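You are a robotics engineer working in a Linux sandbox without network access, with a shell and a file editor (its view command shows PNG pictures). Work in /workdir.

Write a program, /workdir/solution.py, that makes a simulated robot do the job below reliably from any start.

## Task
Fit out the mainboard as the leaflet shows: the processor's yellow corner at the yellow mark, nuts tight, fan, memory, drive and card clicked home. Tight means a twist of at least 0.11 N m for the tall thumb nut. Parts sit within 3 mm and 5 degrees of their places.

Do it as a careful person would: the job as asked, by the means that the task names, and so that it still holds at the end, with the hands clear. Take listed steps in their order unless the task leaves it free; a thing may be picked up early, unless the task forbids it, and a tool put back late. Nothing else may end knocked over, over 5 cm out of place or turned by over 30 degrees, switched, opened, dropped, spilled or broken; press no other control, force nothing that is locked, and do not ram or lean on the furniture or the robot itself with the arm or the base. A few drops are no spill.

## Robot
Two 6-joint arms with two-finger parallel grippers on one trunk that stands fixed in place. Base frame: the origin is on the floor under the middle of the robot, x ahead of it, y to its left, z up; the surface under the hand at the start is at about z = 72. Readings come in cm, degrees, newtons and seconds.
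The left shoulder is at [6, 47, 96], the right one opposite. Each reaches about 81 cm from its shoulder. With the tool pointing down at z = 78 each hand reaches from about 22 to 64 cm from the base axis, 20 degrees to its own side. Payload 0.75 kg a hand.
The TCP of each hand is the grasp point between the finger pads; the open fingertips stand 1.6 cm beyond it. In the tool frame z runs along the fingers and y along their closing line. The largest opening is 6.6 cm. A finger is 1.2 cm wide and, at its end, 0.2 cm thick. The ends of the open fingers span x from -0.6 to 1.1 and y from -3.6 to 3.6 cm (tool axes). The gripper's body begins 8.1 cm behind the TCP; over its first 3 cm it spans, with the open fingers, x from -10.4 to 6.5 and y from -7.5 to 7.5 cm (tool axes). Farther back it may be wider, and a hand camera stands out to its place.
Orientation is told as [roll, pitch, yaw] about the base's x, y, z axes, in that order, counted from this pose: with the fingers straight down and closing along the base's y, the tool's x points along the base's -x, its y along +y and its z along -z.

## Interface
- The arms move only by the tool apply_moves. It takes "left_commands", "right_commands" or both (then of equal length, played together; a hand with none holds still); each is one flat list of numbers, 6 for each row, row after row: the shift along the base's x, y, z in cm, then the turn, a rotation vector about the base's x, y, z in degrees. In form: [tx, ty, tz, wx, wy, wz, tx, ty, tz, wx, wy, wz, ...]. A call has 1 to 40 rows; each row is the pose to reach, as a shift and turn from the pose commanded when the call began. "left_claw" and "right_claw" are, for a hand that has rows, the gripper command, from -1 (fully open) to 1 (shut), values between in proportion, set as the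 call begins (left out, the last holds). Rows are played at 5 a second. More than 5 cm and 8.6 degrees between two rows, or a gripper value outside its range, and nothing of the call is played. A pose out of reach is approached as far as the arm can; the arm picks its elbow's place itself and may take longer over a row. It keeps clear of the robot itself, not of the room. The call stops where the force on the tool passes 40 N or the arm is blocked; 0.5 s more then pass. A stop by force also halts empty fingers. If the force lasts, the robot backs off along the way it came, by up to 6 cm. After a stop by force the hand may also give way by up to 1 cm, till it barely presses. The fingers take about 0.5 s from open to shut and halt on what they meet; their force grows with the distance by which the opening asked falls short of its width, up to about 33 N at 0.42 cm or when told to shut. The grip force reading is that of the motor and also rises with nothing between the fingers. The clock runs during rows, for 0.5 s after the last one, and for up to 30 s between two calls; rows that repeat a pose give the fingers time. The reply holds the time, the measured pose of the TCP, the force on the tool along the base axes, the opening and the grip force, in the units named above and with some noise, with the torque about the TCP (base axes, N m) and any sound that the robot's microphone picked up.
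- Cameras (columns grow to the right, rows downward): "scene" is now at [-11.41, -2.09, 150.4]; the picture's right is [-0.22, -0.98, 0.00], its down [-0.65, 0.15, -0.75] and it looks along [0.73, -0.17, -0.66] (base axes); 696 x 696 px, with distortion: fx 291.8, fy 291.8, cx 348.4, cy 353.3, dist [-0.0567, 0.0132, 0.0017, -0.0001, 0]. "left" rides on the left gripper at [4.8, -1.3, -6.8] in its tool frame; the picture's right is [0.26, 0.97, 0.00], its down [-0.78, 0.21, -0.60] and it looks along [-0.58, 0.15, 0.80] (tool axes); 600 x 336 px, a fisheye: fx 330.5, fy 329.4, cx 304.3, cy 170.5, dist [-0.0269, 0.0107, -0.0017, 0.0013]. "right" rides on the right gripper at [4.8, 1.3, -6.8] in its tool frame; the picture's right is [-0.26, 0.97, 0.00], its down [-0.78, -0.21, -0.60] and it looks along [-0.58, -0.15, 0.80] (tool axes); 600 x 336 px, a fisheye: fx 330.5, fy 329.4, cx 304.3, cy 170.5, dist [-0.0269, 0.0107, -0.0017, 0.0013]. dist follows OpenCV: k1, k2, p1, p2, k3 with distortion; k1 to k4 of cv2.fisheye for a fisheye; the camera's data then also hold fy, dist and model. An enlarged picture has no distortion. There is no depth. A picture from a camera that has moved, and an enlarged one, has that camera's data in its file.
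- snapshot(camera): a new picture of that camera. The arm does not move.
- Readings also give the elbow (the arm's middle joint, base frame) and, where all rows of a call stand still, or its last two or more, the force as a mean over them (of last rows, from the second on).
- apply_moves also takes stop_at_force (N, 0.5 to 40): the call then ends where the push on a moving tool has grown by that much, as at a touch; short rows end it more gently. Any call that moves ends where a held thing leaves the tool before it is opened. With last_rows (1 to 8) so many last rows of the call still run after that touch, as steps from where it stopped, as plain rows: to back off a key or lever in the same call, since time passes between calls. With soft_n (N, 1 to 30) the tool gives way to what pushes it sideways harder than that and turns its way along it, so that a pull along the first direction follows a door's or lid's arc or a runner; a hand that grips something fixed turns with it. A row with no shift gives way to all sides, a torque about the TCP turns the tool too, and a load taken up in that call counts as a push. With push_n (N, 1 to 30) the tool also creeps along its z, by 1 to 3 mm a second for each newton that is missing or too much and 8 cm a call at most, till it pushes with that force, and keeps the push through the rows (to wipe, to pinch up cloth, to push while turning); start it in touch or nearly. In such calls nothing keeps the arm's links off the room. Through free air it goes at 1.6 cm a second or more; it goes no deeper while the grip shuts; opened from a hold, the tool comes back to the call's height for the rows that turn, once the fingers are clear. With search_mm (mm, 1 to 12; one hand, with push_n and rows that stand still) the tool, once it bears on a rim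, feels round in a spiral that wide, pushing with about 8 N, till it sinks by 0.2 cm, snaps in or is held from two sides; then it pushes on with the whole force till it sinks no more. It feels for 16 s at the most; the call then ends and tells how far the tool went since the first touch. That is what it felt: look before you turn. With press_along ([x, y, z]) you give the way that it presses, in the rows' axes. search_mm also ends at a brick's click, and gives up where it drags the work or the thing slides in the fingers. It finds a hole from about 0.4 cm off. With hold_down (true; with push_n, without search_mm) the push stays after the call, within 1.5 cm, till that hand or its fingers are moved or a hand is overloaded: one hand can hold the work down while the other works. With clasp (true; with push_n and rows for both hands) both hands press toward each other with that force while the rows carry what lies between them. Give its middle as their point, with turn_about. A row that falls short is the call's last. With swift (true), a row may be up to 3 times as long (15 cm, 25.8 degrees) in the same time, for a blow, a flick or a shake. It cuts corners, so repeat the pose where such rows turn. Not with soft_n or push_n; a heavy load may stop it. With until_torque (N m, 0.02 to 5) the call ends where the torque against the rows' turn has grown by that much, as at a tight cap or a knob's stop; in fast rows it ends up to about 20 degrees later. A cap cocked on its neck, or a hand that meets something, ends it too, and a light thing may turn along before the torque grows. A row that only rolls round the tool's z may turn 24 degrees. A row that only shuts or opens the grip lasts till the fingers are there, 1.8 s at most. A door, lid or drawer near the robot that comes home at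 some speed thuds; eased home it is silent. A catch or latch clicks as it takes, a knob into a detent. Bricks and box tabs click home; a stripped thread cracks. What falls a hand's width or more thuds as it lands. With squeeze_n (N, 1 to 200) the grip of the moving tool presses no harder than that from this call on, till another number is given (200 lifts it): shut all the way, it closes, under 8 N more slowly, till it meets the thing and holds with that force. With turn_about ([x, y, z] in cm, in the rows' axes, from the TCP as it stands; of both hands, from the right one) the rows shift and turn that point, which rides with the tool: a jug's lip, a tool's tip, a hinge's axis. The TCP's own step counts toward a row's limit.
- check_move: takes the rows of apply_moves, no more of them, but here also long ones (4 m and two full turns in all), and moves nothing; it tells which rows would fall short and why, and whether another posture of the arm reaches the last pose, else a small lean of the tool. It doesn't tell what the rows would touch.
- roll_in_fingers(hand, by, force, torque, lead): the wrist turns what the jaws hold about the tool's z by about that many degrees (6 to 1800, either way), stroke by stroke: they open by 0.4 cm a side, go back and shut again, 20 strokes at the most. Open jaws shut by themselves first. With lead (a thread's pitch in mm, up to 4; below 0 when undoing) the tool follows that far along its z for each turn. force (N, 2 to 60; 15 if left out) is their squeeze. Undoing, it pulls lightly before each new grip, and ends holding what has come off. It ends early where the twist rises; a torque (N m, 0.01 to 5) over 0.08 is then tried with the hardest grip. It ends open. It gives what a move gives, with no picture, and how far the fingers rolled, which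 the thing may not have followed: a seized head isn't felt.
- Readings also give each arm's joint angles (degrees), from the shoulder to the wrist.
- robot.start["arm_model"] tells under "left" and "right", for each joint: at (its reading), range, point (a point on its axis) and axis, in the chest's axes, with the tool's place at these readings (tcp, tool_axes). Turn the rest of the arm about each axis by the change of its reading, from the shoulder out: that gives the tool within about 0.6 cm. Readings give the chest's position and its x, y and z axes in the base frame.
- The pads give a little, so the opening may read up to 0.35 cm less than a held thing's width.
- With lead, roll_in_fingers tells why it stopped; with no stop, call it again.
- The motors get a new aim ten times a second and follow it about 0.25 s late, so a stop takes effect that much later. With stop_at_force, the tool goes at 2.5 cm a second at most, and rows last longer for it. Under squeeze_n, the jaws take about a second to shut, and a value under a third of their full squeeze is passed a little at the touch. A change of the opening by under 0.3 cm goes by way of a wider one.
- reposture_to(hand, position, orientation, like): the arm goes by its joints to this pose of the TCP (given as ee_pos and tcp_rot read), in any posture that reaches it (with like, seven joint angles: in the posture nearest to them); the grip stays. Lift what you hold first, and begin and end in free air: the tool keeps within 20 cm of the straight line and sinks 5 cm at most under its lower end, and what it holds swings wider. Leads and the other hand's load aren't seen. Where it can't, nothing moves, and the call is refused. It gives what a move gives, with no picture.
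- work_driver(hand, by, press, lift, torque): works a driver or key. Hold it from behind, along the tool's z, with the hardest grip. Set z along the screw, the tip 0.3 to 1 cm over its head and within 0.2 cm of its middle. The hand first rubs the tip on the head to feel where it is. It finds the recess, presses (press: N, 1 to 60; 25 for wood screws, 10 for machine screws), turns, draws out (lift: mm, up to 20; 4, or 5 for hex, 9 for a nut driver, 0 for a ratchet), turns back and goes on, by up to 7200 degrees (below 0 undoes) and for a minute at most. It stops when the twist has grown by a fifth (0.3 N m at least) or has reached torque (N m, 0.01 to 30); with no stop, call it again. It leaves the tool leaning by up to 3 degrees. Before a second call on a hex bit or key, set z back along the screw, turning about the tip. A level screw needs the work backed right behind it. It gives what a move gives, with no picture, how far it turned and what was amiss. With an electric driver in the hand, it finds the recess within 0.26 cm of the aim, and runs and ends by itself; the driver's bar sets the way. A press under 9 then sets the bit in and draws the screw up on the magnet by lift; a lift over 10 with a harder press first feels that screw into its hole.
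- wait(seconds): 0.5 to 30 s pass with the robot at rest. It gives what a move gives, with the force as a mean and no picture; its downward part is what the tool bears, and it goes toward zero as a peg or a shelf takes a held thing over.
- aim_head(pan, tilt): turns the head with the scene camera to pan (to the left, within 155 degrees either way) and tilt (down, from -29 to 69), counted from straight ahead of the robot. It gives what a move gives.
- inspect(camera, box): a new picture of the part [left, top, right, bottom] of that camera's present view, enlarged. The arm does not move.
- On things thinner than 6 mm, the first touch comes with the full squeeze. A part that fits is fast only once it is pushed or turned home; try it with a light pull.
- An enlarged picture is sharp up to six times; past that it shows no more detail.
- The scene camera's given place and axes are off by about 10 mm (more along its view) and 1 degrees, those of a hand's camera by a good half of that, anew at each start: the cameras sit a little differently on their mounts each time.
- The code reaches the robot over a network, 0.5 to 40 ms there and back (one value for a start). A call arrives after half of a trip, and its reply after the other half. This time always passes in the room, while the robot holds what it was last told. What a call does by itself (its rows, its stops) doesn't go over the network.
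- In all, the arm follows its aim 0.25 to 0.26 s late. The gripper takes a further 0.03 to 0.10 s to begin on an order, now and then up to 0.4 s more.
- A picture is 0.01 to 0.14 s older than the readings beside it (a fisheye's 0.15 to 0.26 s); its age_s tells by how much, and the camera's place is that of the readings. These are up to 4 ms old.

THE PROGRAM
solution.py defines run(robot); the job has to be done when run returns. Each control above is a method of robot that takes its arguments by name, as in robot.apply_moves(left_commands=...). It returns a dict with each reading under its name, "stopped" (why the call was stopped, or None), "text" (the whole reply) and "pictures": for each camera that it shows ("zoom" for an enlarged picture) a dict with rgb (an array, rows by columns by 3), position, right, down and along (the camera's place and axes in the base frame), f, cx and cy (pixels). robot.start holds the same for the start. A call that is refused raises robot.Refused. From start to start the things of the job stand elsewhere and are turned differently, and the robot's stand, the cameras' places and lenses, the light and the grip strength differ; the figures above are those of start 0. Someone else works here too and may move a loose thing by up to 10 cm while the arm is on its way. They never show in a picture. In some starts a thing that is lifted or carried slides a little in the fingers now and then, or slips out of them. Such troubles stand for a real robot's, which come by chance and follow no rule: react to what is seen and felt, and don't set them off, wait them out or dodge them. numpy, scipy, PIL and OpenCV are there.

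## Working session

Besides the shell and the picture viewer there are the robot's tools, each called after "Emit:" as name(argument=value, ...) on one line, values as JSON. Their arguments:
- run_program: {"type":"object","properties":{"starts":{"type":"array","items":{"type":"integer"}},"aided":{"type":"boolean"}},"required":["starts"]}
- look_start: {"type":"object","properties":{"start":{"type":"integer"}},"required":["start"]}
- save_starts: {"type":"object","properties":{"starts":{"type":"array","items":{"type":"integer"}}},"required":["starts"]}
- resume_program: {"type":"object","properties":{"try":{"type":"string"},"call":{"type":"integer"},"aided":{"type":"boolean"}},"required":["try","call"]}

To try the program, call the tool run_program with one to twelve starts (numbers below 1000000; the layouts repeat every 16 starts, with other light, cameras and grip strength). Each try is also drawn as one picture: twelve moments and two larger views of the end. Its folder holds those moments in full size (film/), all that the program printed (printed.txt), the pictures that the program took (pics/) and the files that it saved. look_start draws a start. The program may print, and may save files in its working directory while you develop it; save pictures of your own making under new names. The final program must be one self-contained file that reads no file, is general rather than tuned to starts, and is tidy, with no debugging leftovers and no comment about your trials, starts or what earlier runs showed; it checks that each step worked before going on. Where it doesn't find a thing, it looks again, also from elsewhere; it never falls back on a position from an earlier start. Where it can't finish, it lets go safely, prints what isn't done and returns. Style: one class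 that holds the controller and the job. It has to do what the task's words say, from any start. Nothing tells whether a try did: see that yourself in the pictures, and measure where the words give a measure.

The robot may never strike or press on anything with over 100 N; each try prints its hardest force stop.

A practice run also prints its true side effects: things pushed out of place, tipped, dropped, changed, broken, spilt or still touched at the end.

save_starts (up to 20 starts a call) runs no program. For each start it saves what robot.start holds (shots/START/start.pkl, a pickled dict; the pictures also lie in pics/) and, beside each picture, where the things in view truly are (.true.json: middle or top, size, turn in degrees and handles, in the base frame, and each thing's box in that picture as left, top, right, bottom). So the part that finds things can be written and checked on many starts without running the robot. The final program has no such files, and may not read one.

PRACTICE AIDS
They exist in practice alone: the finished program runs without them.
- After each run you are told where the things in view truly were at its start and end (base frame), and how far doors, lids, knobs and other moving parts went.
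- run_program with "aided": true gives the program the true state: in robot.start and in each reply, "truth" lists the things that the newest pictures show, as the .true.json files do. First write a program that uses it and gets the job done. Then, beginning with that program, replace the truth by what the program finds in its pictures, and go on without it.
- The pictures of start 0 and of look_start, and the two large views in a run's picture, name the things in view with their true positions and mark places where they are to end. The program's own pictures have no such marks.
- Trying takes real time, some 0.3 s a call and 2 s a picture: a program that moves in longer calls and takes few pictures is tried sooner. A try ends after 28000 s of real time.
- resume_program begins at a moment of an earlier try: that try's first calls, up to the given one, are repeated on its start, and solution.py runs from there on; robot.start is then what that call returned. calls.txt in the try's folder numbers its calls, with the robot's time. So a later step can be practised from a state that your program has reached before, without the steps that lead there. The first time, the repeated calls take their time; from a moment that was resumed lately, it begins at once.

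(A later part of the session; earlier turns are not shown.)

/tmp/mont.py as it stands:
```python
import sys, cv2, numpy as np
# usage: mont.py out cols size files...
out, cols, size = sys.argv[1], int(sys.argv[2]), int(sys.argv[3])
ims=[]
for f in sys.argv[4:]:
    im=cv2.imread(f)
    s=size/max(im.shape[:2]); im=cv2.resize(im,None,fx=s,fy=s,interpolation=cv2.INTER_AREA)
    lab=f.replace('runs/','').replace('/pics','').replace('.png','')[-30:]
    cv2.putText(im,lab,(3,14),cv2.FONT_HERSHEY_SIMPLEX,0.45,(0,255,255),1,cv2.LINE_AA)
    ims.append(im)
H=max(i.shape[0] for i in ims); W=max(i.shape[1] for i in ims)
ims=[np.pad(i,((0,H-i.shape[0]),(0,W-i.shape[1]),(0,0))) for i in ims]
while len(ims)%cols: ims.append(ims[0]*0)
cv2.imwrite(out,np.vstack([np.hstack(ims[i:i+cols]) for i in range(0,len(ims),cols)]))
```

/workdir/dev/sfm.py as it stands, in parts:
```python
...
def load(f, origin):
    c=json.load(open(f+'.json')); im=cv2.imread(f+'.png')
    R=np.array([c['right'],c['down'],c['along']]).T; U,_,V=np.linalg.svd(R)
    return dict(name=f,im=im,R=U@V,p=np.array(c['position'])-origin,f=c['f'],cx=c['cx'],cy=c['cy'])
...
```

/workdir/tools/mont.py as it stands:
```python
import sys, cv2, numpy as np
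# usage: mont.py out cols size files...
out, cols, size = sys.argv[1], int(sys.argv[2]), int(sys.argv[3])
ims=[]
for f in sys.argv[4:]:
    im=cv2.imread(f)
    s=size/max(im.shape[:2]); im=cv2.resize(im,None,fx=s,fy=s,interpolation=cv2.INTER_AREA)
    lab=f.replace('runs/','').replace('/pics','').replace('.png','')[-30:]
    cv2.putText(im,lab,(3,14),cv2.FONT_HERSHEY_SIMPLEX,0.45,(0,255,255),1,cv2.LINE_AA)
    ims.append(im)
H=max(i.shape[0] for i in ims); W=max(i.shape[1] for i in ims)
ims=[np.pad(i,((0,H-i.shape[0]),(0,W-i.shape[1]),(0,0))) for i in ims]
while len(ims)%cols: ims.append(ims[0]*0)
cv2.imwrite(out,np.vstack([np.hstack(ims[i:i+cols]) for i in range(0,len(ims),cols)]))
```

View /workdir/runs/045_start63/film.png

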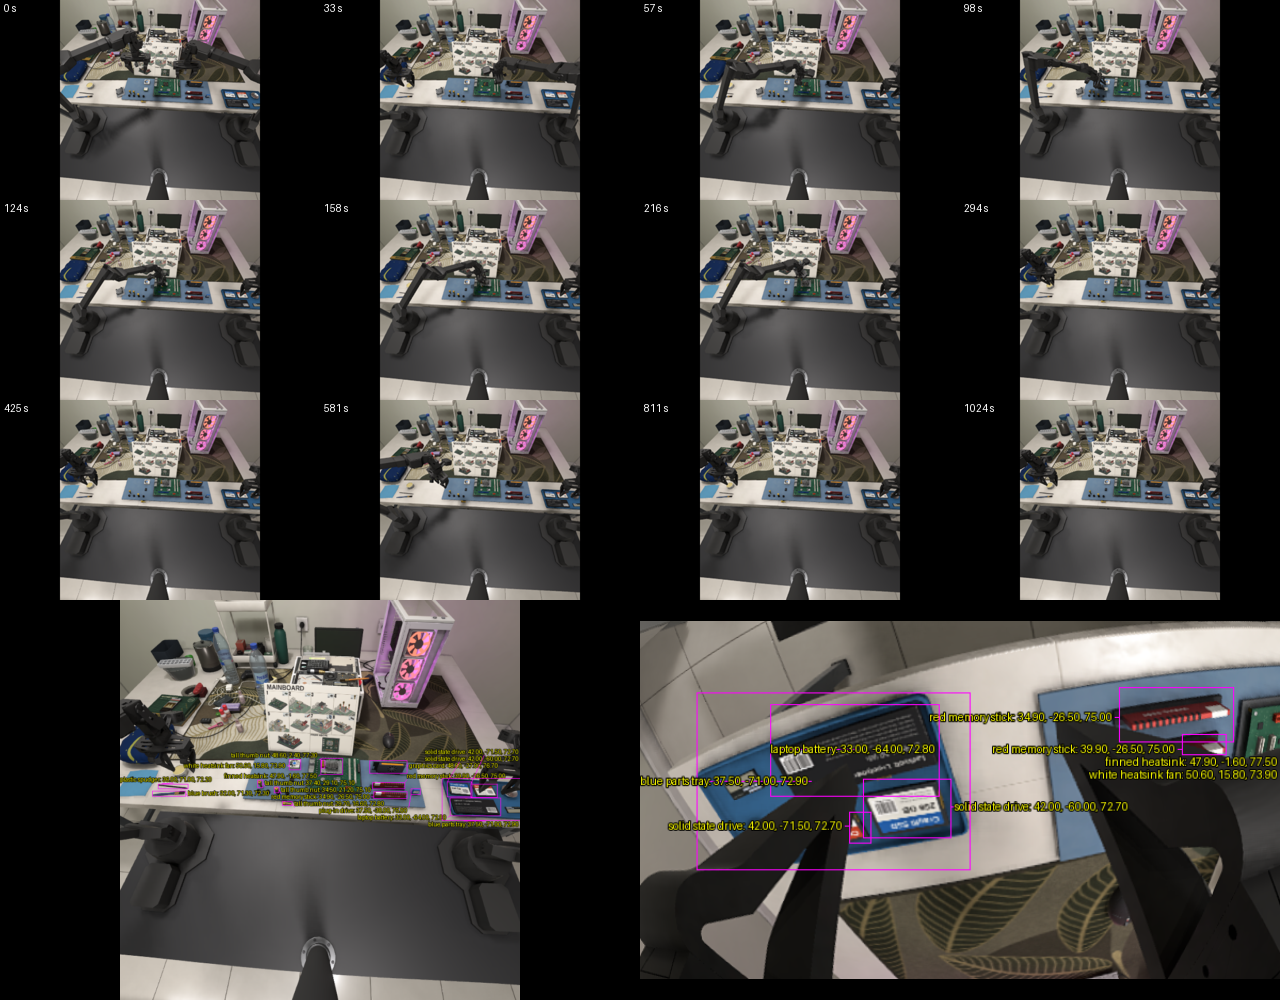

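```bash
cd /workdir; grep -E "stroke|stance|screw|nut is at|MISHAP|SLID" runs/045_start48/log.txt | cut -c1-200; echo; grep -E "stroke" runs/044_start47/log.txt | cut -c1-220 | head -12; for r in 036 037 038 039; do echo $r; grep -E "stroke" runs/${r}_start3/log.txt | cut -c1-200 | head -4; done
```

```text
[53 124s] MISHAP DRILL
[107 231s] MISHAP DRILL
[123 267s] MISHAP DRILL
[154 323s] checkpoint screw
[166 350s] MISHAP DRILL
[197 406s] checkpoint screw
[197 406s] stance 161 right [210   6 180] 2.0 [28. 51. 60. -2. 65. -3.]
[197 406s] stance 60 right [210   6 180] 3.6 [28. 51. 60. -2. 65. -3.]
[197 406s] stance 40 right [210   6 180] 4.8 [28. 51. 60. -2. 65. -3.]
[197 406s] stance 28 right [210   6 180] 6.3 [28. 51. 60. -2. 65. -3.]
[204 421s] stroke 322 322 twist 0.006 astray [ 0.02 -0.04  0.08] [ 0.01  0.02 -0.13] [-0.    0.01  0.  ] tilt 2 1.48 33.1 ([55.9, -20.5, 78.8], -85.0)
[208 430s] stroke 322 643 twist -0.009 astray [-0.02 -0.09 -0.01] [ 0.01  0.03 -0.03] [-0. -0.  0.] tilt 2 1.5 33.4 ([55.9, -20.5, 78.7], -58.0)
[212 438s] stroke 322 965 twist 0.04 astray [-0.06 -0.04 -0.02] [ 0.04  0.04 -0.01] [-0. -0.  0.] tilt 2 1.5 32.8 ([55.9, -20.5, 78.6], -29.0)
[216 446s] stroke 322 1286 twist 0.004 astray [-0.04 -0.08 -0.01] [0.03 0.01 0.01] [-0.    0.01  0.  ] tilt 2 1.46 33.1 ([55.9, -20.5, 78.6], 1.0)
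[220 455s] stroke 322 1608 twist -0.018 astray [ 0.07 -0.04  0.08] [-0.01 -0.02 -0.09] [0.   0.01 0.  ] tilt 2 1.49 33.2 ([55.9, -20.5, 78.5], 31.0)
[224 463s] stroke 322 1929 twist 0.007 astray [-0.18 -0.16 -0.06] [0.04 0.09 0.03] [0. 0. 0.] tilt 2 1.49 32.5 ([55.9, -20.5, 78.4], 61.0)
[228 471s] stroke 291 2220 twist -0.011 astray [-0.07  0.02 -0.02] [0.05 0.03 0.03] [-0.01  0.01  0.  ] tilt 3 1.5 32.9 ([55.9, -20.5, 78.4], 129.0)
[230 476s] screw 2220 2220 []
[230 476s] stance 20 right [225   6 180] 8.5 [ 28.  51.  60.   0.  65. -19.]
[237 489s] stroke 38 2254 twist 0.007 astray [0.22 0.15 0.21] [-0.26 -0.13 -0.26] [-0.02  0.01  0.  ] tilt 0 1.46 33.6 ([55.9, -20.5, 78.4], 94.0)
[241 493s] stroke 38 2289 twist 0.015 astray [0.14 0.13 0.17] [-0.15 -0.07 -0.17] [-0.02  0.02  0.  ] tilt 0 1.48 32.8 ([55.9, -20.5, 78.4], 59.0)
[245 497s] stroke 38 2322 twist 0.143 astray [0.09 0.06 0.11] [-0.07 -0.03 -0.13] [-0.02  0.01  0.  ] tilt 0 1.48 33.8 ([55.9, -20.5, 78.4], 26.0)
[249 502s] stroke 38 2356 twist 0.211 astray [0.12 0.07 0.14] [ 0.1   0.02 -0.09] [-0.03  0.02  0.  ] tilt 0 1.49 33.1 ([55.9, -20.5, 78.4], 17.0)
[253 506s] stroke 38 2390 twist 0.094 astray [0.09 0.04 0.11] [ 0.08  0.04 -0.07] [-0.03  0.01  0.  ] tilt 0 1.48 33.1 ([55.8, -20.5, 78.4], 12.0)
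[257 510s] stroke 38 2424 twist 0.092 astray [0.11 0.05 0.12] [ 0.08  0.05 -0.09] [-0.04  0.02  0.  ] tilt 0 1.48 33.1 ([55.8, -20.5, 78.4], 10.0)
[261 515s] stroke 38 2458 twist 0.06 astray [0.11 0.05 0.15] [ 0.02  0.01 -0.12] [-0.04  0.02  0.  ] tilt 0 1.45 32.8 ([55.8, -20.5, 78.4], 9.0)
[265 519s] stroke 38 2492 twist 0.063 astray [ 0.1 -0.   0.1] [ 0.07  0.01 -0.06] [-0.04  0.02  0.  ] tilt 0 1.45 33.6 ([55.8, -20.5, 78.4], 8.0)
[269 523s] stroke 38 2526 twist 0.017 astray [0.18 0.08 0.15] [ 0.01  0.   -0.07] [-0.06  0.02  0.  ] tilt 0 1.48 32.9 ([55.8, -20.5, 78.4], 8.0)
[273 528s] stroke 38 2560 twist 0.043 astray [0.17 0.05 0.13] [ 0.04 -0.01 -0.09] [-0.06  0.03  0.  ] tilt 0 1.48 32.6 ([55.8, -20.5, 78.4], 7.0)
[277 532s] stroke 38 2594 twist 0.014 astray [0.15 0.11 0.19] [ 0.04 -0.   -0.15] [-0.05  0.02  0.  ] tilt 0 1.47 32.9 ([55.8, -20.5, 78.4], 7.0)
[281 536s] stroke 38 2628 twist 0.044 astray [0.09 0.03 0.16] [ 0.02  0.02 -0.1 ] [-0.06  0.02  0.  ] tilt 0 1.49 33.0 ([55.8, -20.5, 78.4], 7.0)
[287 544s] stroke 38 2662 twist 0.016 astray [0.24 0.09 0.26] [0.11 0.01 0.  ] [-0.07  0.03  0.  ] tilt 0 1.43 33.3 ([55.8, -20.5, 78.4], 7.0)
[291 549s] stroke 38 2697 twist 0.036 astray [0.22 0.14 0.1 ] [-0.02 -0.04 -0.03] [-0.07  0.02  0.  ] tilt 0 1.46 33.0 ([55.8, -20.5, 78.4], 7.0)
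[295 553s] stroke 38 2731 twist 0.063 astray [0.2  0.11 0.09] [ 0.04 -0.01 -0.08] [-0.07  0.02  0.  ] tilt 0 1.46 32.8 ([55.8, -20.6, 78.4], 6.0)
[299 557s] stroke 38 2765 twist 0.031 astray [0.15 0.07 0.07] [ 0.1   0.04 -0.06] [-0.08  0.02  0.  ] tilt 0 1.44 33.2 ([55.7, -20.6, 78.4], 6.0)
[303 562s] stroke 38 2799 twist 0.052 astray [0.17 0.11 0.12] [ 0.05 -0.01 -0.12] [-0.09  0.03  0.  ] tilt 0 1.45 33.3 ([55.7, -20.6, 78.4], 5.0)
[307 566s] stroke 38 2833 twist 0.07 astray [0.21 0.11 0.1 ] [ 0.1   0.02 -0.08] [-0.09  0.03  0.  ] tilt 0 1.48 33.0 ([55.7, -20.6, 78.4], 5.0)
[311 570s] stroke 38 2867 twist 0.079 astray [0.18 0.02 0.11] [ 0.09 -0.01 -0.02] [-0.1   0.03  0.  ] tilt 0 1.48 33.1 ([55.7, -20.6, 78.4], 4.0)
[315 575s] stroke 38 2901 twist 0.019 astray [0.19 0.06 0.15] [-0.   -0.02 -0.1 ] [-0.09  0.02  0.  ] tilt 0 1.47 32.9 ([55.7, -20.6, 78.4], 3.0)
[319 579s] stroke 38 2935 twist 0.053 astray [0.16 0.08 0.11] [ 0.08  0.03 -0.07] [-0.09  0.02  0.  ] tilt 0 1.49 32.8 ([55.7, -20.6, 78.4], 3.0)
[323 583s] stroke 38 2969 twist 0.094 astray [0.14 0.05 0.08] [ 0.11  0.01 -0.04] [-0.1   0.04  0.  ] tilt 0 1.45 33.0 ([55.7, -20.6, 78.4], 2.0)
[327 587s] stroke 38 3004 twist 0.089 astray [0.13 0.06 0.06] [ 0.1   0.02 -0.01] [-0.09  0.02  0.  ] tilt 0 1.48 33.3 ([55.7, -20.6, 78.4], 2.0)
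[331 592s] stroke 38 3037 twist 0.047 astray [0.16 0.07 0.13] [ 0.07 -0.01 -0.11] [-0.11  0.03  0.  ] tilt 0 1.48 33.4 ([55.7, -20.6, 78.4], 1.0)
[333 596s] screw 3037 3037 [0.01 0.01 0.14 0.21 0.09 0.09 0.06 0.06 0.02 0.04 0.01 0.04 0.02 0.04 0.06 0.03 0.05 0.07 0.08 0.02 0.05 0.09 0.09 0.05]
[333 596s] stance 20 right [225   6 180] 8.5 [ 28.  51.  60.   0.  65. -19.]
[335 598s] SLID [ 0.15 -0.06  0.    0.    0.    0.29] [ 0.13 -0.07 -0.    0.    0.    0.33]
[340 605s] stroke 38 3072 twist 0.106 astray [0.21 0.18 0.19] [ 0.   -0.09 -0.16] [ 0.01 -0.    0.  ] tilt 0 1.51 32.5 ([55.7, -20.6, 78.4], 0.0)
[344 609s] stroke 38 3106 twist 0.043 astray [0.15 0.18 0.05] [ 0.03 -0.03 -0.02] [ 0.   -0.03  0.  ] tilt 0 1.5 32.8 ([55.7, -20.6, 78.4], 0.0)
[348 613s] stroke 38 3140 twist 0.087 astray [0.19 0.2  0.12] [ 0.   -0.05 -0.06] [-0.01 -0.02  0.  ] tilt 0 1.46 32.8 ([55.7, -20.6, 78.4], -1.0)
[352 618s] stroke 38 3174 twist 0.094 astray [0.19 0.18 0.19] [ 0.05 -0.08 -0.08] [-0.02 -0.02  0.  ] tilt 0 1.49 32.7 ([55.7, -20.6, 78.4], -2.0)
[356 622s] stroke 38 3208 twist 0.105 astray [0.17 0.08 0.12] [-0.02 -0.06 -0.08] [-0.02 -0.04  0.  ] tilt 0 1.49 32.9 ([55.6, -20.6, 78.4], -2.0)
[358 626s] screw 3208 3208 [0.01 0.01 0.14 0.21 0.09 0.09 0.06 0.06 0.02 0.04 0.01 0.04 0.02 0.04 0.06 0.03 0.05 0.07 0.08 0.02 0.05 0.09 0.09 0.05 0.11 0.04 0.09 0.09 0.1 ]
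[360 627s] SLID [-0.01  0.1  -0.   -0.   -0.    0.28] [ 0.11  0.03 -0.    0.    0.    0.61]
[360 627s] nut is at [ 0.09  0.03 -0.2 ] 3208.0242046719127
[370 650s] MISHAP DRILL
[397 707s] SLID [ 0.04  0.   -0.    0.    0.   -0.15] [ 0.15  0.03 -0.    0.    0.    0.47]
[416 743s] checkpoint screw
[440 793s] checkpoint screw

[91 186s] stroke 0.03 -300 300 False twist 0.0 0.027 astray [ 0.22 -0.04  0.03] [-0.15  0.29 -0.08] [-0.07 -0.03  0.  ] 1.49 33.1 ([50.9, 2.5, 78.9], -24.0)
[97 194s] stroke 0.05 -18 318 True twist 0.049 0.046 astray [ 0.19  0.35 -0.24] [0.   0.03 0.09] [-0.08  0.09  0.  ] 1.55 32.8 ([50.8, 2.5, 78.8], -38.0)
[102 198s] stroke 0.05 -15 333 True twist -0.067 0.081 astray [ 0.02  0.02 -0.09] [-0.01  0.05  0.11] [-0.06  0.05  0.  ] 1.55 33.0 ([50.8, 2.5, 78.8], -57.0)
[106 206s] stroke 0.07 -300 632 False twist 0.052 0.037 astray [ 0.09 -0.04 -0.15] [-0.05  0.1   0.09] [-0.05  0.03  0.  ] 1.73 33.1 ([50.7, 2.5, 78.8], 3.0)
[110 216s] stroke 0.07 -300 932 False twist -0.008 0.048 astray [ 0.26 -0.05 -0.07] [-0.12  0.12  0.  ] [-0.06  0.04  0.  ] 1.73 32.7 ([50.7, 2.6, 78.7], 63.0)
[115 222s] stroke 0.07 -16 948 True twist -0.076 0.105 astray [ 0.09 -0.03 -0.  ] [-0.08  0.05  0.02] [-0.08  0.06  0.  ] 1.5 32.7 ([50.7, 2.6, 78.7], 52.0)
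[119 230s] stroke 0.07 -300 1248 False twist -0.013 0.019 astray [ 0.16 -0.07 -0.02] [-0.1   0.17 -0.09] [-0.08  0.03  0.  ] 1.71 33.0 ([50.7, 2.6, 78.6], 93.0)
[123 239s] stroke 0.07 -300 1548 False twist -0.006 0.04 astray [ 0.12 -0.03  0.05] [-0.06  0.13 -0.15] [-0.1   0.07  0.  ] 1.72 33.0 ([50.7, 2.6, 78.6], 153.0)
[128 246s] stroke 0.07 -20 1568 True twist -0.086 0.01 astray [ 0.03  0.11 -0.09] [-0.1  -0.07  0.16] [-0.1   0.08  0.  ] 1.51 33.2 ([50.7, 2.6, 78.6], 141.0)
[132 254s] stroke 0.07 -300 1868 False twist -0.092 0.024 astray [ 0.17 -0.05 -0.17] [-0.13  0.25  0.27] [-0.12  0.04  0.  ] 1.68 33.3 ([50.7, 2.6, 78.5], -176.0)
[140 271s] stroke 0.07 -300 2168 False twist 0.021 0.044 astray [ 0.3  -0.21 -0.06] [0.04 0.17 0.29] [-0.12  0.12  0.  ] 1.68 33.6 ([50.7, 2.6, 78.5], -116.0)
[148 288s] stroke 0.07 -299 2467 False twist 0.002 0.061 astray [-0.01 -0.02 -0.35] [-0.09  0.11 -0.14] [-0.13  0.13  0.  ] 1.75 32.7 ([50.7, 2.6, 78.4], -57.0)
036
[132 267s] stroke 321 twist 0.072 astray [ 0.05 -0.03  0.12] [-0.31 -0.03 -0.13] [-0.01 -0.02  0.  ] 1.61 23.0 
[135 275s] stroke 321 twist 0.13 astray [0.19 0.05 0.21] [ 0.13 -0.09  0.03] [-0.14 -0.19  0.  ] 1.89 22.6 
[138 283s] stroke 321 twist 0.13 astray [-0.07 -0.2   0.01] [0.11 0.02 0.11] [-0.1  -0.25  0.  ] 1.88 22.2 
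[141 291s] stroke 321 twist 0.02 astray [-0.09 -0.16 -0.1 ] [0.07 0.   0.05] [-0.09 -0.24  0.  ] 1.89 22.7 
037
[134 270s] stroke 321 twist 0.065 0.177 astray [ 0.09  0.04 -0.06] [ 0.04 -0.04  0.11] [-0.09 -0.17  0.  ] 1.87 23.6 
[137 279s] stroke 321 twist 0.18 0.175 astray [-0.05 -0.17 -0.04] [0.06 0.04 0.11] [-0.08 -0.2   0.  ] 1.9 23.3 
[140 287s] stroke 321 twist 0.125 0.172 astray [-0.07 -0.16 -0.11] [-0.02  0.04  0.05] [-0.08 -0.17  0.  ] 1.86 23.0 
[143 295s] stroke 321 twist 0.044 0.172 astray [-0.08 -0.14 -0.06] [0.06 0.02 0.03] [-0.08 -0.14  0.  ] 1.88 22.9 
038
[132 267s] stroke 321 twist 0.022 0.054 astray [ 0.08  0.06 -0.2 ] [-0.03 -0.05  0.34] [-0.05 -0.02  0.  ] 1.51 23.1 
[136 277s] stroke 321 twist 0.024 0.054 astray [ 0.13 -0.03 -0.35] [-0.02 -0.02  0.15] [-0.05 -0.05  0.  ] 1.5 22.9 
[139 285s] stroke 321 twist 0.017 0.054 astray [ 0.12  0.02 -0.13] [-0.04 -0.02  0.11] [-0.06 -0.06  0.  ] 1.53 22.9 
[142 293s] stroke 321 twist 0.019 0.054 astray [ 0.01  0.06 -0.17] [-0.   -0.01  0.14] [-0.06 -0.08  0.  ] 1.55 23.2 
039
[135 272s] stroke 321 twist 0.191 0.148 astray [0.26 0.   0.09] [ 0.04 -0.03  0.05] [-0.1  -0.18  0.  ] 1.86 22.8 
[138 280s] stroke 321 twist 0.139 0.15 astray [ 0.08 -0.27  0.08] [0.04 0.06 0.08] [-0.1  -0.21  0.  ] 1.9 23.1 
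[141 288s] stroke 321 twist 0.122 0.15 astray [ 0.01 -0.2  -0.04] [0.09 0.04 0.09] [-0.11 -0.18  0.  ] 1.88 23.1 
[144 296s] stroke 321 twist 0.037 0.148 astray [-0.11 -0.18 -0.11] [0.17 0.14 0.04] [-0.1  -0.15  0.  ] 1.92 22.8 
```

```bash
cd /workdir; grep -v "    follow" runs/045_start60/log.txt | sed -n '/checkpoint stick/,$p' | grep -v "took over\| check \|learn" | cut -c1-250 | head -150
```

```text
[20 53s] checkpoint stick
[20 53s] PLAN stick right 0.9 pitch 0 0 skew 0.0 True []
[23 64s] sight stick False [(0.86, 0.19), (0.89, 0.34)] 747 [-0.19 -0.05  0.17 -0.51 -2.44  0.48]
[25 67s] sight stick False [(0.79, 0.31), (0.79, 0.31)] 1067 [-0.02  0.02  0.1   0.35  0.91 -0.1 ]
[26 70s] at grasp [-0.01 -0.08 -0.18 -0.14  0.34 -0.12]
[27 70s] gap 0.58 27.4
[28 72s] DRILL drop at [ -5.13 -23.57   4.35] 6 8
[30 75s] MISHAP DRILL
[37 80s] search stick [ -3.  -29.    1.2] 1 0.01
[37 80s] search stick [ -3.  -29.    1.2] 2 0.32
[37 80s] found [ -5.49 -23.38   2.5 ] [ 73.29 -77.22 -64.15]
[37 80s] PLAN stick right 1.4 pitch 5 0 skew 0.0 True []
[39 98s] sight stick False [(0.83, 0.44), (0.83, 0.43)] 700 [-0.18 -0.05  0.26  0.14 -1.79  0.52]
[41 101s] sight stick False [(0.81, 0.37), (0.8, 0.37)] 1085 [ 0.11  0.08  0.02 -0.05 -0.12 -0.13]
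[42 104s] at grasp [-0.14  0.05  0.09  0.01  0.05  0.02]
[43 104s] gap 0.6 26.9
[44 106s] DRILL drop at [-10.11 -23.4    4.34] 6 8
[46 108s] MISHAP DRILL
[53 114s] search stick [ -3.  -29.    1.2] 1 0.19
[53 114s] search stick [ -3.  -29.    1.2] 2 0.38
[53 114s] found [-10.4  -23.36   2.44] [ 79.41 -78.6  -62.17]
[53 114s] PLAN stick right 16.3 pitch 20 0 skew 0.0 True [(0.7, np.int64(0), 0), (0.7, np.int64(0), 0)]
[55 137s] sight stick False [(0.86, 0.26), (0.86, 0.27)] 770 [-0.28  0.06  0.32 -0.23 -0.46 -0.  ]
[56 140s] apply_moves ["right hand out of reach, approached as far as the arm can: row 4 (row 4: the arm would meet the robot's body; short by 0.7 cm and 0.0 degrees)"]
[57 140s] MISHAP out of reach
[64 148s] PLAN stick right 16.3 pitch 20 0 skew 0.0 True [(0.7, np.int64(0), 0), (0.7, np.int64(0), 0)]
[65 158s] apply_moves ["right hand out of reach, approached as far as the arm can: row 16 (row 16: the arm would meet the robot's body; short by 0.3 cm and 1.0 degrees)"]
[66 159s] MISHAP out of reach
[72 164s] PLAN stick right 16.3 pitch 20 0 skew 0.0 True [(0.7, np.int64(0), 0), (0.7, np.int64(0), 0)]
[73 175s] apply_moves ["right hand out of reach, approached as far as the arm can: row 16 (row 16: the arm would meet the robot's body; short by 0.3 cm and 1.0 degrees)"]
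[74 175s] MISHAP out of reach
[80 180s] PLAN stick right 16.3 pitch 20 0 skew 0.0 True [(0.7, np.int64(0), 0), (0.7, np.int64(0), 0)]
[81 191s] apply_moves ["right hand out of reach, approached as far as the arm can: row 16 (row 16: the arm would meet the robot's body; short by 0.3 cm and 1.0 degrees)"]
[82 192s] MISHAP out of reach
[82 192s] SKIPPED stick AssertionError()
[88 197s] checkpoint drive
[88 197s] PLAN drive right 1.2 pitch 5 0 skew 0.0 True []
[90 206s] sight drive False [(0.82, 0.47), (0.83, 0.48)] 215 [ 0.01 -0.17 -0.01  0.27 -0.8  -1.58]
[92 208s] sight drive False [(0.78, 0.32), (0.78, 0.32)] 444 [ 0.01 -0.06  0.14 -0.94  0.3  -0.04]
[93 211s] at grasp [ 0.11 -0.    0.01 -0.17  0.05  0.21]
[94 212s] gap 0.67 27.1
[96 214s] sight drive False [(0.71, 0.09), (0.71, 0.09)] 305 [ 0.02  0.02  0.04 -0.14  0.71  1.01]
[97 216s] DRILL drop at [ -4.15 -20.51   5.02] 6 14
[99 218s] MISHAP DRILL
[106 224s] search drive [ -3.  -29.    1.2] 1 0.38
[106 224s] found [ -4.09 -20.21   1.2 ] [ 0.06 -0.18  0.82]
[106 224s] PLAN drive right 0.9 pitch 5 0 skew 0.0 True []
[108 236s] sight drive True [(0.87, 0.43), (0.88, 0.44)] 179 [-0.05  0.13 -0.38 -0.39  0.95 -1.36]
[110 238s] sight drive False [(0.71, 0.12), (0.7, 0.13)] 393 [-0.07 -0.05  0.11 -0.36 -0.33  0.31]
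[111 241s] at grasp [-0.02 -0.01  0.02 -0.02  0.18  0.28]
[112 242s] gap 0.71 27.0
[113 244s] DRILL drop at [ -4.19 -20.09   3.39] 6 8
[115 246s] MISHAP DRILL
[122 252s] search drive [ -3.  -29.    1.2] 1 0.0
[122 252s] search drive [ -3.  -29.    1.2] 1 0.39
[122 252s] found [ -3.84 -20.16   1.62] [ 0.8  90.12 -0.78]
[122 252s] PLAN drive right 14.5 pitch 20 0 skew 0.0 False []
[124 268s] sight drive False [(0.66, 0.31), (0.65, 0.3)] 329 [ 0.01  0.04 -0.18  0.65  1.59  0.66]
[126 271s] sight drive False [(0.63, 0.28), (0.61, 0.26)] 528 [-0.    0.01  0.15 -0.53  1.78  0.26]
[127 273s] at grasp [ 0.15  0.06 -0.07 -0.01  0.08 -0.2 ]
[128 274s] gap 2.48 27.1
[130 276s] sight drive False [(0.56, 0.25), (0.54, 0.25)] 570 [ 0.02 -0.03  0.03  2.93  0.48  0.65]
[132 283s] sight drive False [(0.56, 0.2), (0.56, 0.2)] 561 [ 0.01 -0.02 -0.04  1.68  0.13 -0.02]
[134 286s] sight drive False [(0.56, 0.22), (0.56, 0.22)] 568 [-0.   -0.    0.01 -0.07  0.32 -0.08]
[134 286s] settled [ 0.1  -0.02 -0.57  0.14 -0.71 -0.1 ]
[134 286s] checkpoint lined
[135 288s] down 1 [ 0.15 -0.19 -0.17 -0.4   0.12 -0.16] [0.2, 0.4, 9.2]
[139 292s] sight drive False [(0.56, 0.25), (0.56, 0.25)] 563 [ 0.04  0.03  0.02  2.41  0.98 -0.62]
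[139 292s] PLAN drive right 10.1 pitch 40 0 skew 0.0 True []
[141 302s] sight drive False [(0.84, 0.34), (0.84, 0.34)] 238 [-0.14  0.14 -0.17 -2.52 -0.16  0.01]
[145 309s] sight drive False [(0.63, 0.32), (0.62, 0.31)] 368 [-0.05 -0.    0.08  0.92 -0.13  0.11]
[148 315s] at grasp [-0.04 -0.06 -0.14  0.01 -0.03  0.26]
[149 316s] gap 2.51 27.2
[151 318s] sight drive False [(0.72, 0.4), (0.72, 0.4)] 326 [ 0.03  0.    0.09 -1.02 -0.52 -0.18]
[152 324s] apply_moves ["right hand out of reach, approached as far as the arm can: row 25 (row 25: the arm would meet the robot's body; short by 1.4 cm and 0.0 degrees)"]
[153 325s] MISHAP out of reach
[157 335s] down 1 [ 0.22 -0.01 -0.13 -0.17 -0.34 -0.03] [-7.2, -11.0, 9.0]
[164 345s] PLAN drive right 10.0 pitch 40 0 skew 0.0 True []
[166 356s] sight drive False [(0.83, 0.36), (0.84, 0.36)] 245 [ 0.03  0.2  -0.01  0.56  0.   -0.11]
[168 359s] sight drive False [(0.64, 0.29), (0.69, 0.22)] 377 [ 0.04 -0.01  0.14  1.22 -0.51 -0.44]
[169 361s] at grasp [-0.06 -0.12 -0.07 -0.21 -0.02  0.04]
[170 362s] gap 2.5 27.2
[172 364s] sight drive False [(0.73, 0.38), (0.73, 0.38)] 324 [ 0.   -0.01  0.05 -1.04 -0.46  0.32]
[173 371s] apply_moves ["right hand out of reach, approached as far as the arm can: row 25 (row 25: the arm would meet the robot's body; short by 1.4 cm and 0.0 degrees)"]
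[174 371s] MISHAP out of reach
[177 374s] apply_moves ["right hand out of reach, approached as far as the arm can: row 1 (row 1: the arm would meet the robot's body; short by 1.3 cm and 1.0 degrees)"]
[178 374s] MISHAP out of reach
[181 377s] apply_moves ["right hand out of reach, approached as far as the arm can: row 1 (row 1: the arm would meet the robot's body; short by 1.7 cm and 2.0 degrees)"]
[182 377s] MISHAP out of reach
[182 377s] SKIPPED drive AssertionError()
[186 388s] down 1 [-0.14 -0.19 -0.1  -0.26  0.09  0.14] [-5.7, -7.4, 7.8]
[193 398s] checkpoint card
[193 398s] PLAN card right 0.4 pitch 0 0 skew 0.0 True []
[195 406s] sight card True [(0.82, 0.34), (0.82, 0.33)] 723 [-0.02  0.13 -0.16 -0.15  0.04 -0.29]
[197 410s] sight card True [(0.81, 0.35), (0.8, 0.35)] 1224 [-0.14 -0.11  0.14 -0.28  0.76 -0.26]
[200 417s] at grasp [-0.02  0.06 -0.12  0.03  0.09  0.22]
[201 418s] gap 1.5 27.3
[202 420s] DRILL drop at [  4.26 -24.49   3.69] 6 8
[204 422s] MISHAP DRILL
[211 428s] search card [ -3.  -29.    1.2] 1 0.31
[211 428s] found [  4.24 -24.67   1.2 ] [0.   0.   0.37]
[211 428s] PLAN card right 0.4 pitch 0 0 skew 0.0 True []
[213 438s] sight card True [(0.83, 0.33), (0.84, 0.35)] 970 [-0.09 -0.03  0.06 -0.53  0.31 -0.15]
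[215 442s] sight card True [(0.81, 0.35), (0.82, 0.35)] 1228 [ 0.01  0.08 -0.07  0.2  -0.08 -0.09]
[216 445s] at grasp [-0.04 -0.04 -0.02 -0.07 -0.03  0.13]
[217 446s] gap 1.5 26.9
[219 448s] sight card True [(0.77, 0.18), (0.77, 0.18)] 1236 [-0.02 -0.1   0.02  0.73  0.25  0.23]
[220 452s] DRILL drop at [-0.22 -6.19  8.82] 10 19
[222 454s] MISHAP DRILL
[229 460s] search card [-3.   0.   1.2] 1 0.0
[229 460s] search card [-3.   0.   1.2] 2 0.35
[229 460s] found [-7.45 -7.16  5.36] [122.26  -9.13 124.45]
[229 460s] PLAN card right 10.5 pitch 5 0 skew 0.0 True [(1.55, np.int64(25), np.float64(-1.6))]
[231 473s] sight card True [(0.68, 0.1), (0.68, 0.1)] 474 [-0.09 -0.67  0.75  0.34  0.89  0.09]
[233 476s] sight card True [(0.68, 0.11), (0.68, 0.11)] 624 [-0.01 -0.09 -0.03  0.37  0.26 -0.01]
[234 479s] at grasp [ 0.    0.08  0.   -0.04  0.21 -0.22]
[235 480s] gap 0.02 20.4
[235 480s] MISHAP the fingers missed the card
[243 488s] PLAN card right 10.5 pitch 5 0 skew 0.0 True [(1.55, np.int64(25), np.float64(-1.6))]
[245 498s] sight card True [(0.69, 0.08), (0.69, 0.08)] 483 [ 0.01 -0.62  0.74 -0.59  1.63 -0.6 ]
[247 501s] sight card True [(0.66, 0.09), (0.67, 0.09)] 632 [ 0.    0.37 -0.16 -1.96 -0.39  0.09]
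[248 504s] at grasp [-0.03  0.11 -0.13 -0.03  0.16  0.31]
[249 505s] gap 0.02 18.8
[249 505s] MISHAP the fingers missed the card
[257 513s] PLAN card right 10.5 pitch 0 0 skew 0.0 True [(1.55, np.int64(25), np.float64(-1.6))]
[259 522s] sight card True [(0.64, 0.07), (0.65, 0.07)] 462 [ 0.15 -0.66  0.69 -0.66  1.24 -0.34]
[261 525s] sight card True [(0.64, 0.09), (0.63, 0.09)] 623 [-0.03  0.06 -0.08 -0.43 -0.25 -0.21]
[262 528s] at grasp [ 0.03 -0.14 -0.06 -0.21  0.36 -0.09]
[263 533s] gap 3.17 27.2
[263 533s] MISHAP the fingers missed the card
[271 541s] PLAN card right 10.5 pitch 0 0 skew 0.0 True [(1.55, np.int64(25), np.float64(-1.6))]
[273 550s] sight card True [(0.66, 0.07), (0.65, 0.08)] 462 [ 0.   -0.62  0.68 -0.94  1.13 -0.74]
[275 553s] sight card True [(0.64, 0.09), (0.66, 0.08)] 614 [-0.2   0.69 -0.59  0.27 -1.38 -0.04]
[281 565s] at grasp [-0.15 -0.05 -0.16 -0.19  0.43 -0.03]
[282 571s] gap 4.09 27.5
[282 571s] MISHAP the fingers missed the card
[282 571s] SKIPPED card AssertionError()
[294 586s] wall 08:21:21
```

```bash
cd /workdir; ls runs/045_start60/ov_02[2-9]*; python tools/mont.py /tmp/m.png 3 520 runs/045_start60/ov_0231.jpg runs/045_start60/ov_0233.jpg runs/045_start60/ov_0245.jpg runs/045_start60/ov_0247.jpg runs/045_start60/ov_0261.jpg runs/045_start60/ov_0275.jpg; python - <<'P'
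exec(open('/workdir/dev/lib.py').read())
L=pickle.load(open('/workdir/runs/045_start60/log.pkl','rb'))
for n in (229,231,233,245,261):
    print(n,[t for t in L[n-1][2].get('truth',[]) if t['name']=='graphics card'])
for n in (56,65,152,173):
    r=L[n-1][2]; print(n,r['right_ee_pos'],r['right_tcp_rot'],r['right_joint angles'],r['right_elbow'])
P
grep -v "    follow" runs/045_start50/log.txt | sed -n '/checkpoint stick/,$p' | grep -E "PLAN|DRILL drop|found|down|HEARD|MISHAP|gap" | cut -c1-170
```

```text
runs/045_start60/ov_0231.jpg
runs/045_start60/ov_0233.jpg
runs/045_start60/ov_0245.jpg
runs/045_start60/ov_0247.jpg
runs/045_start60/ov_0259.jpg
runs/045_start60/ov_0261.jpg
runs/045_start60/ov_0273.jpg
runs/045_start60/ov_0275.jpg
229 [{'name': 'graphics card', 'centre': [36.0, -26.0, 76.7], 'size': [15.0, 1.8, 7.0], 'yaw': -98.0, 'tilt': 90, 'foot_top_z': [75.7, 77.8]}]
231 [{'name': 'graphics card', 'centre': [36.0, -26.0, 76.7], 'size': [15.0, 1.8, 7.0], 'yaw': -98.0, 'tilt': 90, 'foot_top_z': [75.7, 77.8]}]
233 [{'name': 'graphics card', 'centre': [36.0, -26.0, 76.7], 'size': [15.0, 1.8, 7.0], 'yaw': -98.0, 'tilt': 90, 'foot_top_z': [75.7, 77.8]}]
245 [{'name': 'graphics card', 'centre': [36.8, -26.3, 76.7], 'size': [15.0, 1.8, 7.0], 'yaw': -91.0, 'tilt': 90, 'foot_top_z': [75.7, 77.8]}]
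261 [{'name': 'graphics card', 'centre': [37.9, -26.4, 76.7], 'size': [15.0, 1.8, 7.0], 'yaw': -79.0, 'tilt': 90, 'foot_top_z': [75.7, 77.8]}]
56 [27.27, -39.38, 77.0] [-14.8, 19.5, 89.8] [41.1, 13.1, 0.0, 149.7, -54.9, 30.3, -0.2] [15.39, -38.67, 124.05]
65 [27.27, -39.72, 78.33] [-15.1, 19.3, 88.4] [40.3, 9.5, 0.0, 150.0, -50.7, 32.2, -4.5] [14.22, -40.26, 124.66]
152 [30.42, -22.7, 83.03] [1.1, 39.0, -174.9] [63.2, 10.3, 0.0, 139.4, -77.6, 33.9, -53.0] [11.35, -36.89, 124.25]
173 [30.27, -22.85, 82.88] [0.2, 38.7, -175.5] [63.1, 10.2, 0.0, 140.0, -78.6, 33.2, -51.5] [11.03, -37.01, 124.46]
[20 69s] PLAN stick right 2.4 pitch 20 0 skew 0.0 True []
[27 86s] gap 0.61 32.7
[30 91s] DRILL drop at [ -5.3  -16.9    8.46] 8 21
[32 94s] MISHAP DRILL
[39 101s] found [ -5.43 -14.92   2.5 ] [-68.31  35.31 -28.6 ]
[39 101s] PLAN stick right 2.6 pitch 20 0 skew 0.0 True []
[45 128s] gap 0.59 32.8
[46 130s] DRILL drop at [ -5.55 -23.62   3.41] 6 8
[48 132s] MISHAP DRILL
[55 139s] found [ -5.3  -23.52   1.2 ] [ -0.   -0.  -90.1]
[55 139s] PLAN stick right 2.6 pitch 20 0 skew 0.0 True []
[61 160s] gap 0.58 32.9
[74 184s] down 1 [ 0.02  0.03 -0.14 -0.05  0.05 -0.21] [-4.1, -5.4, 5.7]
[75 186s] HEARD stick True
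[75 186s] down 8 [-0.03 -0.   -0.05 -0.06  0.11 -0.02] [11.1, 13.6, 13.7]
[78 191s] PLAN stick right 16.4 pitch 0 0 skew 0.0 True [(0.7, np.int64(-5), 0), (0.7, np.int64(15), 0)]
[84 206s] gap 3.48 33.3
[96 229s] gap 0.61 32.8
[110 258s] gap 0.6 33.1
[120 281s] down 1 [ 0.02  0.04 -0.17 -0.12  0.22 -0.05] [-7.9, -7.5, 5.2]
[121 283s] HEARD stick True
[121 283s] down 8 [-0.07 -0.02 -0.07 -0.14  0.22 -0.  ] [0.7, 0.0, 11.7]
[124 288s] PLAN drive right 1.0 pitch 5 0 skew 0.0 True []
[131 305s] gap 0.7 32.9
[132 307s] DRILL drop at [ -7.4  -34.96   3.61] 6 8
[134 310s] MISHAP DRILL
[141 316s] found [ -7.88 -34.98   2.49] [ 141.77    0.43 -110.05]
[141 316s] PLAN drive right 12.6 pitch 10 0 skew 0.0 True [(0.8, np.int64(-20), 0)]
[147 338s] gap 2.51 32.8
[148 339s] DRILL drop at [ -7.57 -35.12   4.89] 6 8
[150 342s] MISHAP DRILL
[157 347s] found [ -7.67 -35.13   2.62] [ 143.94    2.1  -107.37]
[157 347s] PLAN drive right 12.6 pitch 10 0 skew 0.0 True [(0.8, np.int64(-20), 0)]
[159 363s] PLAN drive right 13.4 pitch 15 0 skew 0.0 True [(0.8, np.int64(-20), 0)]
[165 373s] gap 2.67 32.7
[177 396s] gap 0.67 32.8
[188 419s] down 1 [ 0.04  0.01 -0.07  0.29  0.07  0.13] [-2.6, 2.8, 4.6]
[189 421s] HEARD drive True
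[189 421s] down 8 [-0.05  0.04  0.07  0.2   0.26 -0.06] [12.9, -14.6, 10.7]
[192 425s] PLAN card right 11.1 pitch 5 1.6 skew 0.0 True [(1.55, np.int64(5), np.float64(-1.6))]
[199 443s] gap 6.11 33.4
[202 448s] DRILL drop at [ -5.04 -21.89   9.49] 7 18
[204 451s] MISHAP DRILL
[211 457s] found [ -3.5  -21.9    3.07] [-28.04 -76.79 -33.64]
[211 457s] PLAN card right 9.8 pitch -15 0 skew 0.0 True [(1.55, np.int64(15), np.float64(-1.6))]
[221 484s] gap 6.13 32.8
[224 488s] DRILL drop at [ -8.33 -18.37  11.46] 5 12
[226 491s] MISHAP DRILL
[233 497s] found [-11.02 -17.26   4.92] [ -44.89 -103.34  -52.39]
[233 497s] PLAN card right 10.6 pitch 0 1.6 skew 0.0 True [(1.55, np.int64(0), np.float64(-1.6))]
[235 529s] PLAN card right 9.7 pitch 5 1.6 skew 0.0 True [(1.55, np.int64(5), np.float64(-1.6))]
[241 540s] gap 6.11 32.6
[253 562s] gap 1.49 33.2
[263 583s] down 1 [ 0.03  0.14 -0.21  0.46  0.21 -0.02] [0.8, -0.3, 4.3]
[264 584s] HEARD card True
[264 584s] down 8 [ 0.03  0.11 -0.08  0.2   0.12  0.09] [5.2, -5.5, 13.4]
```

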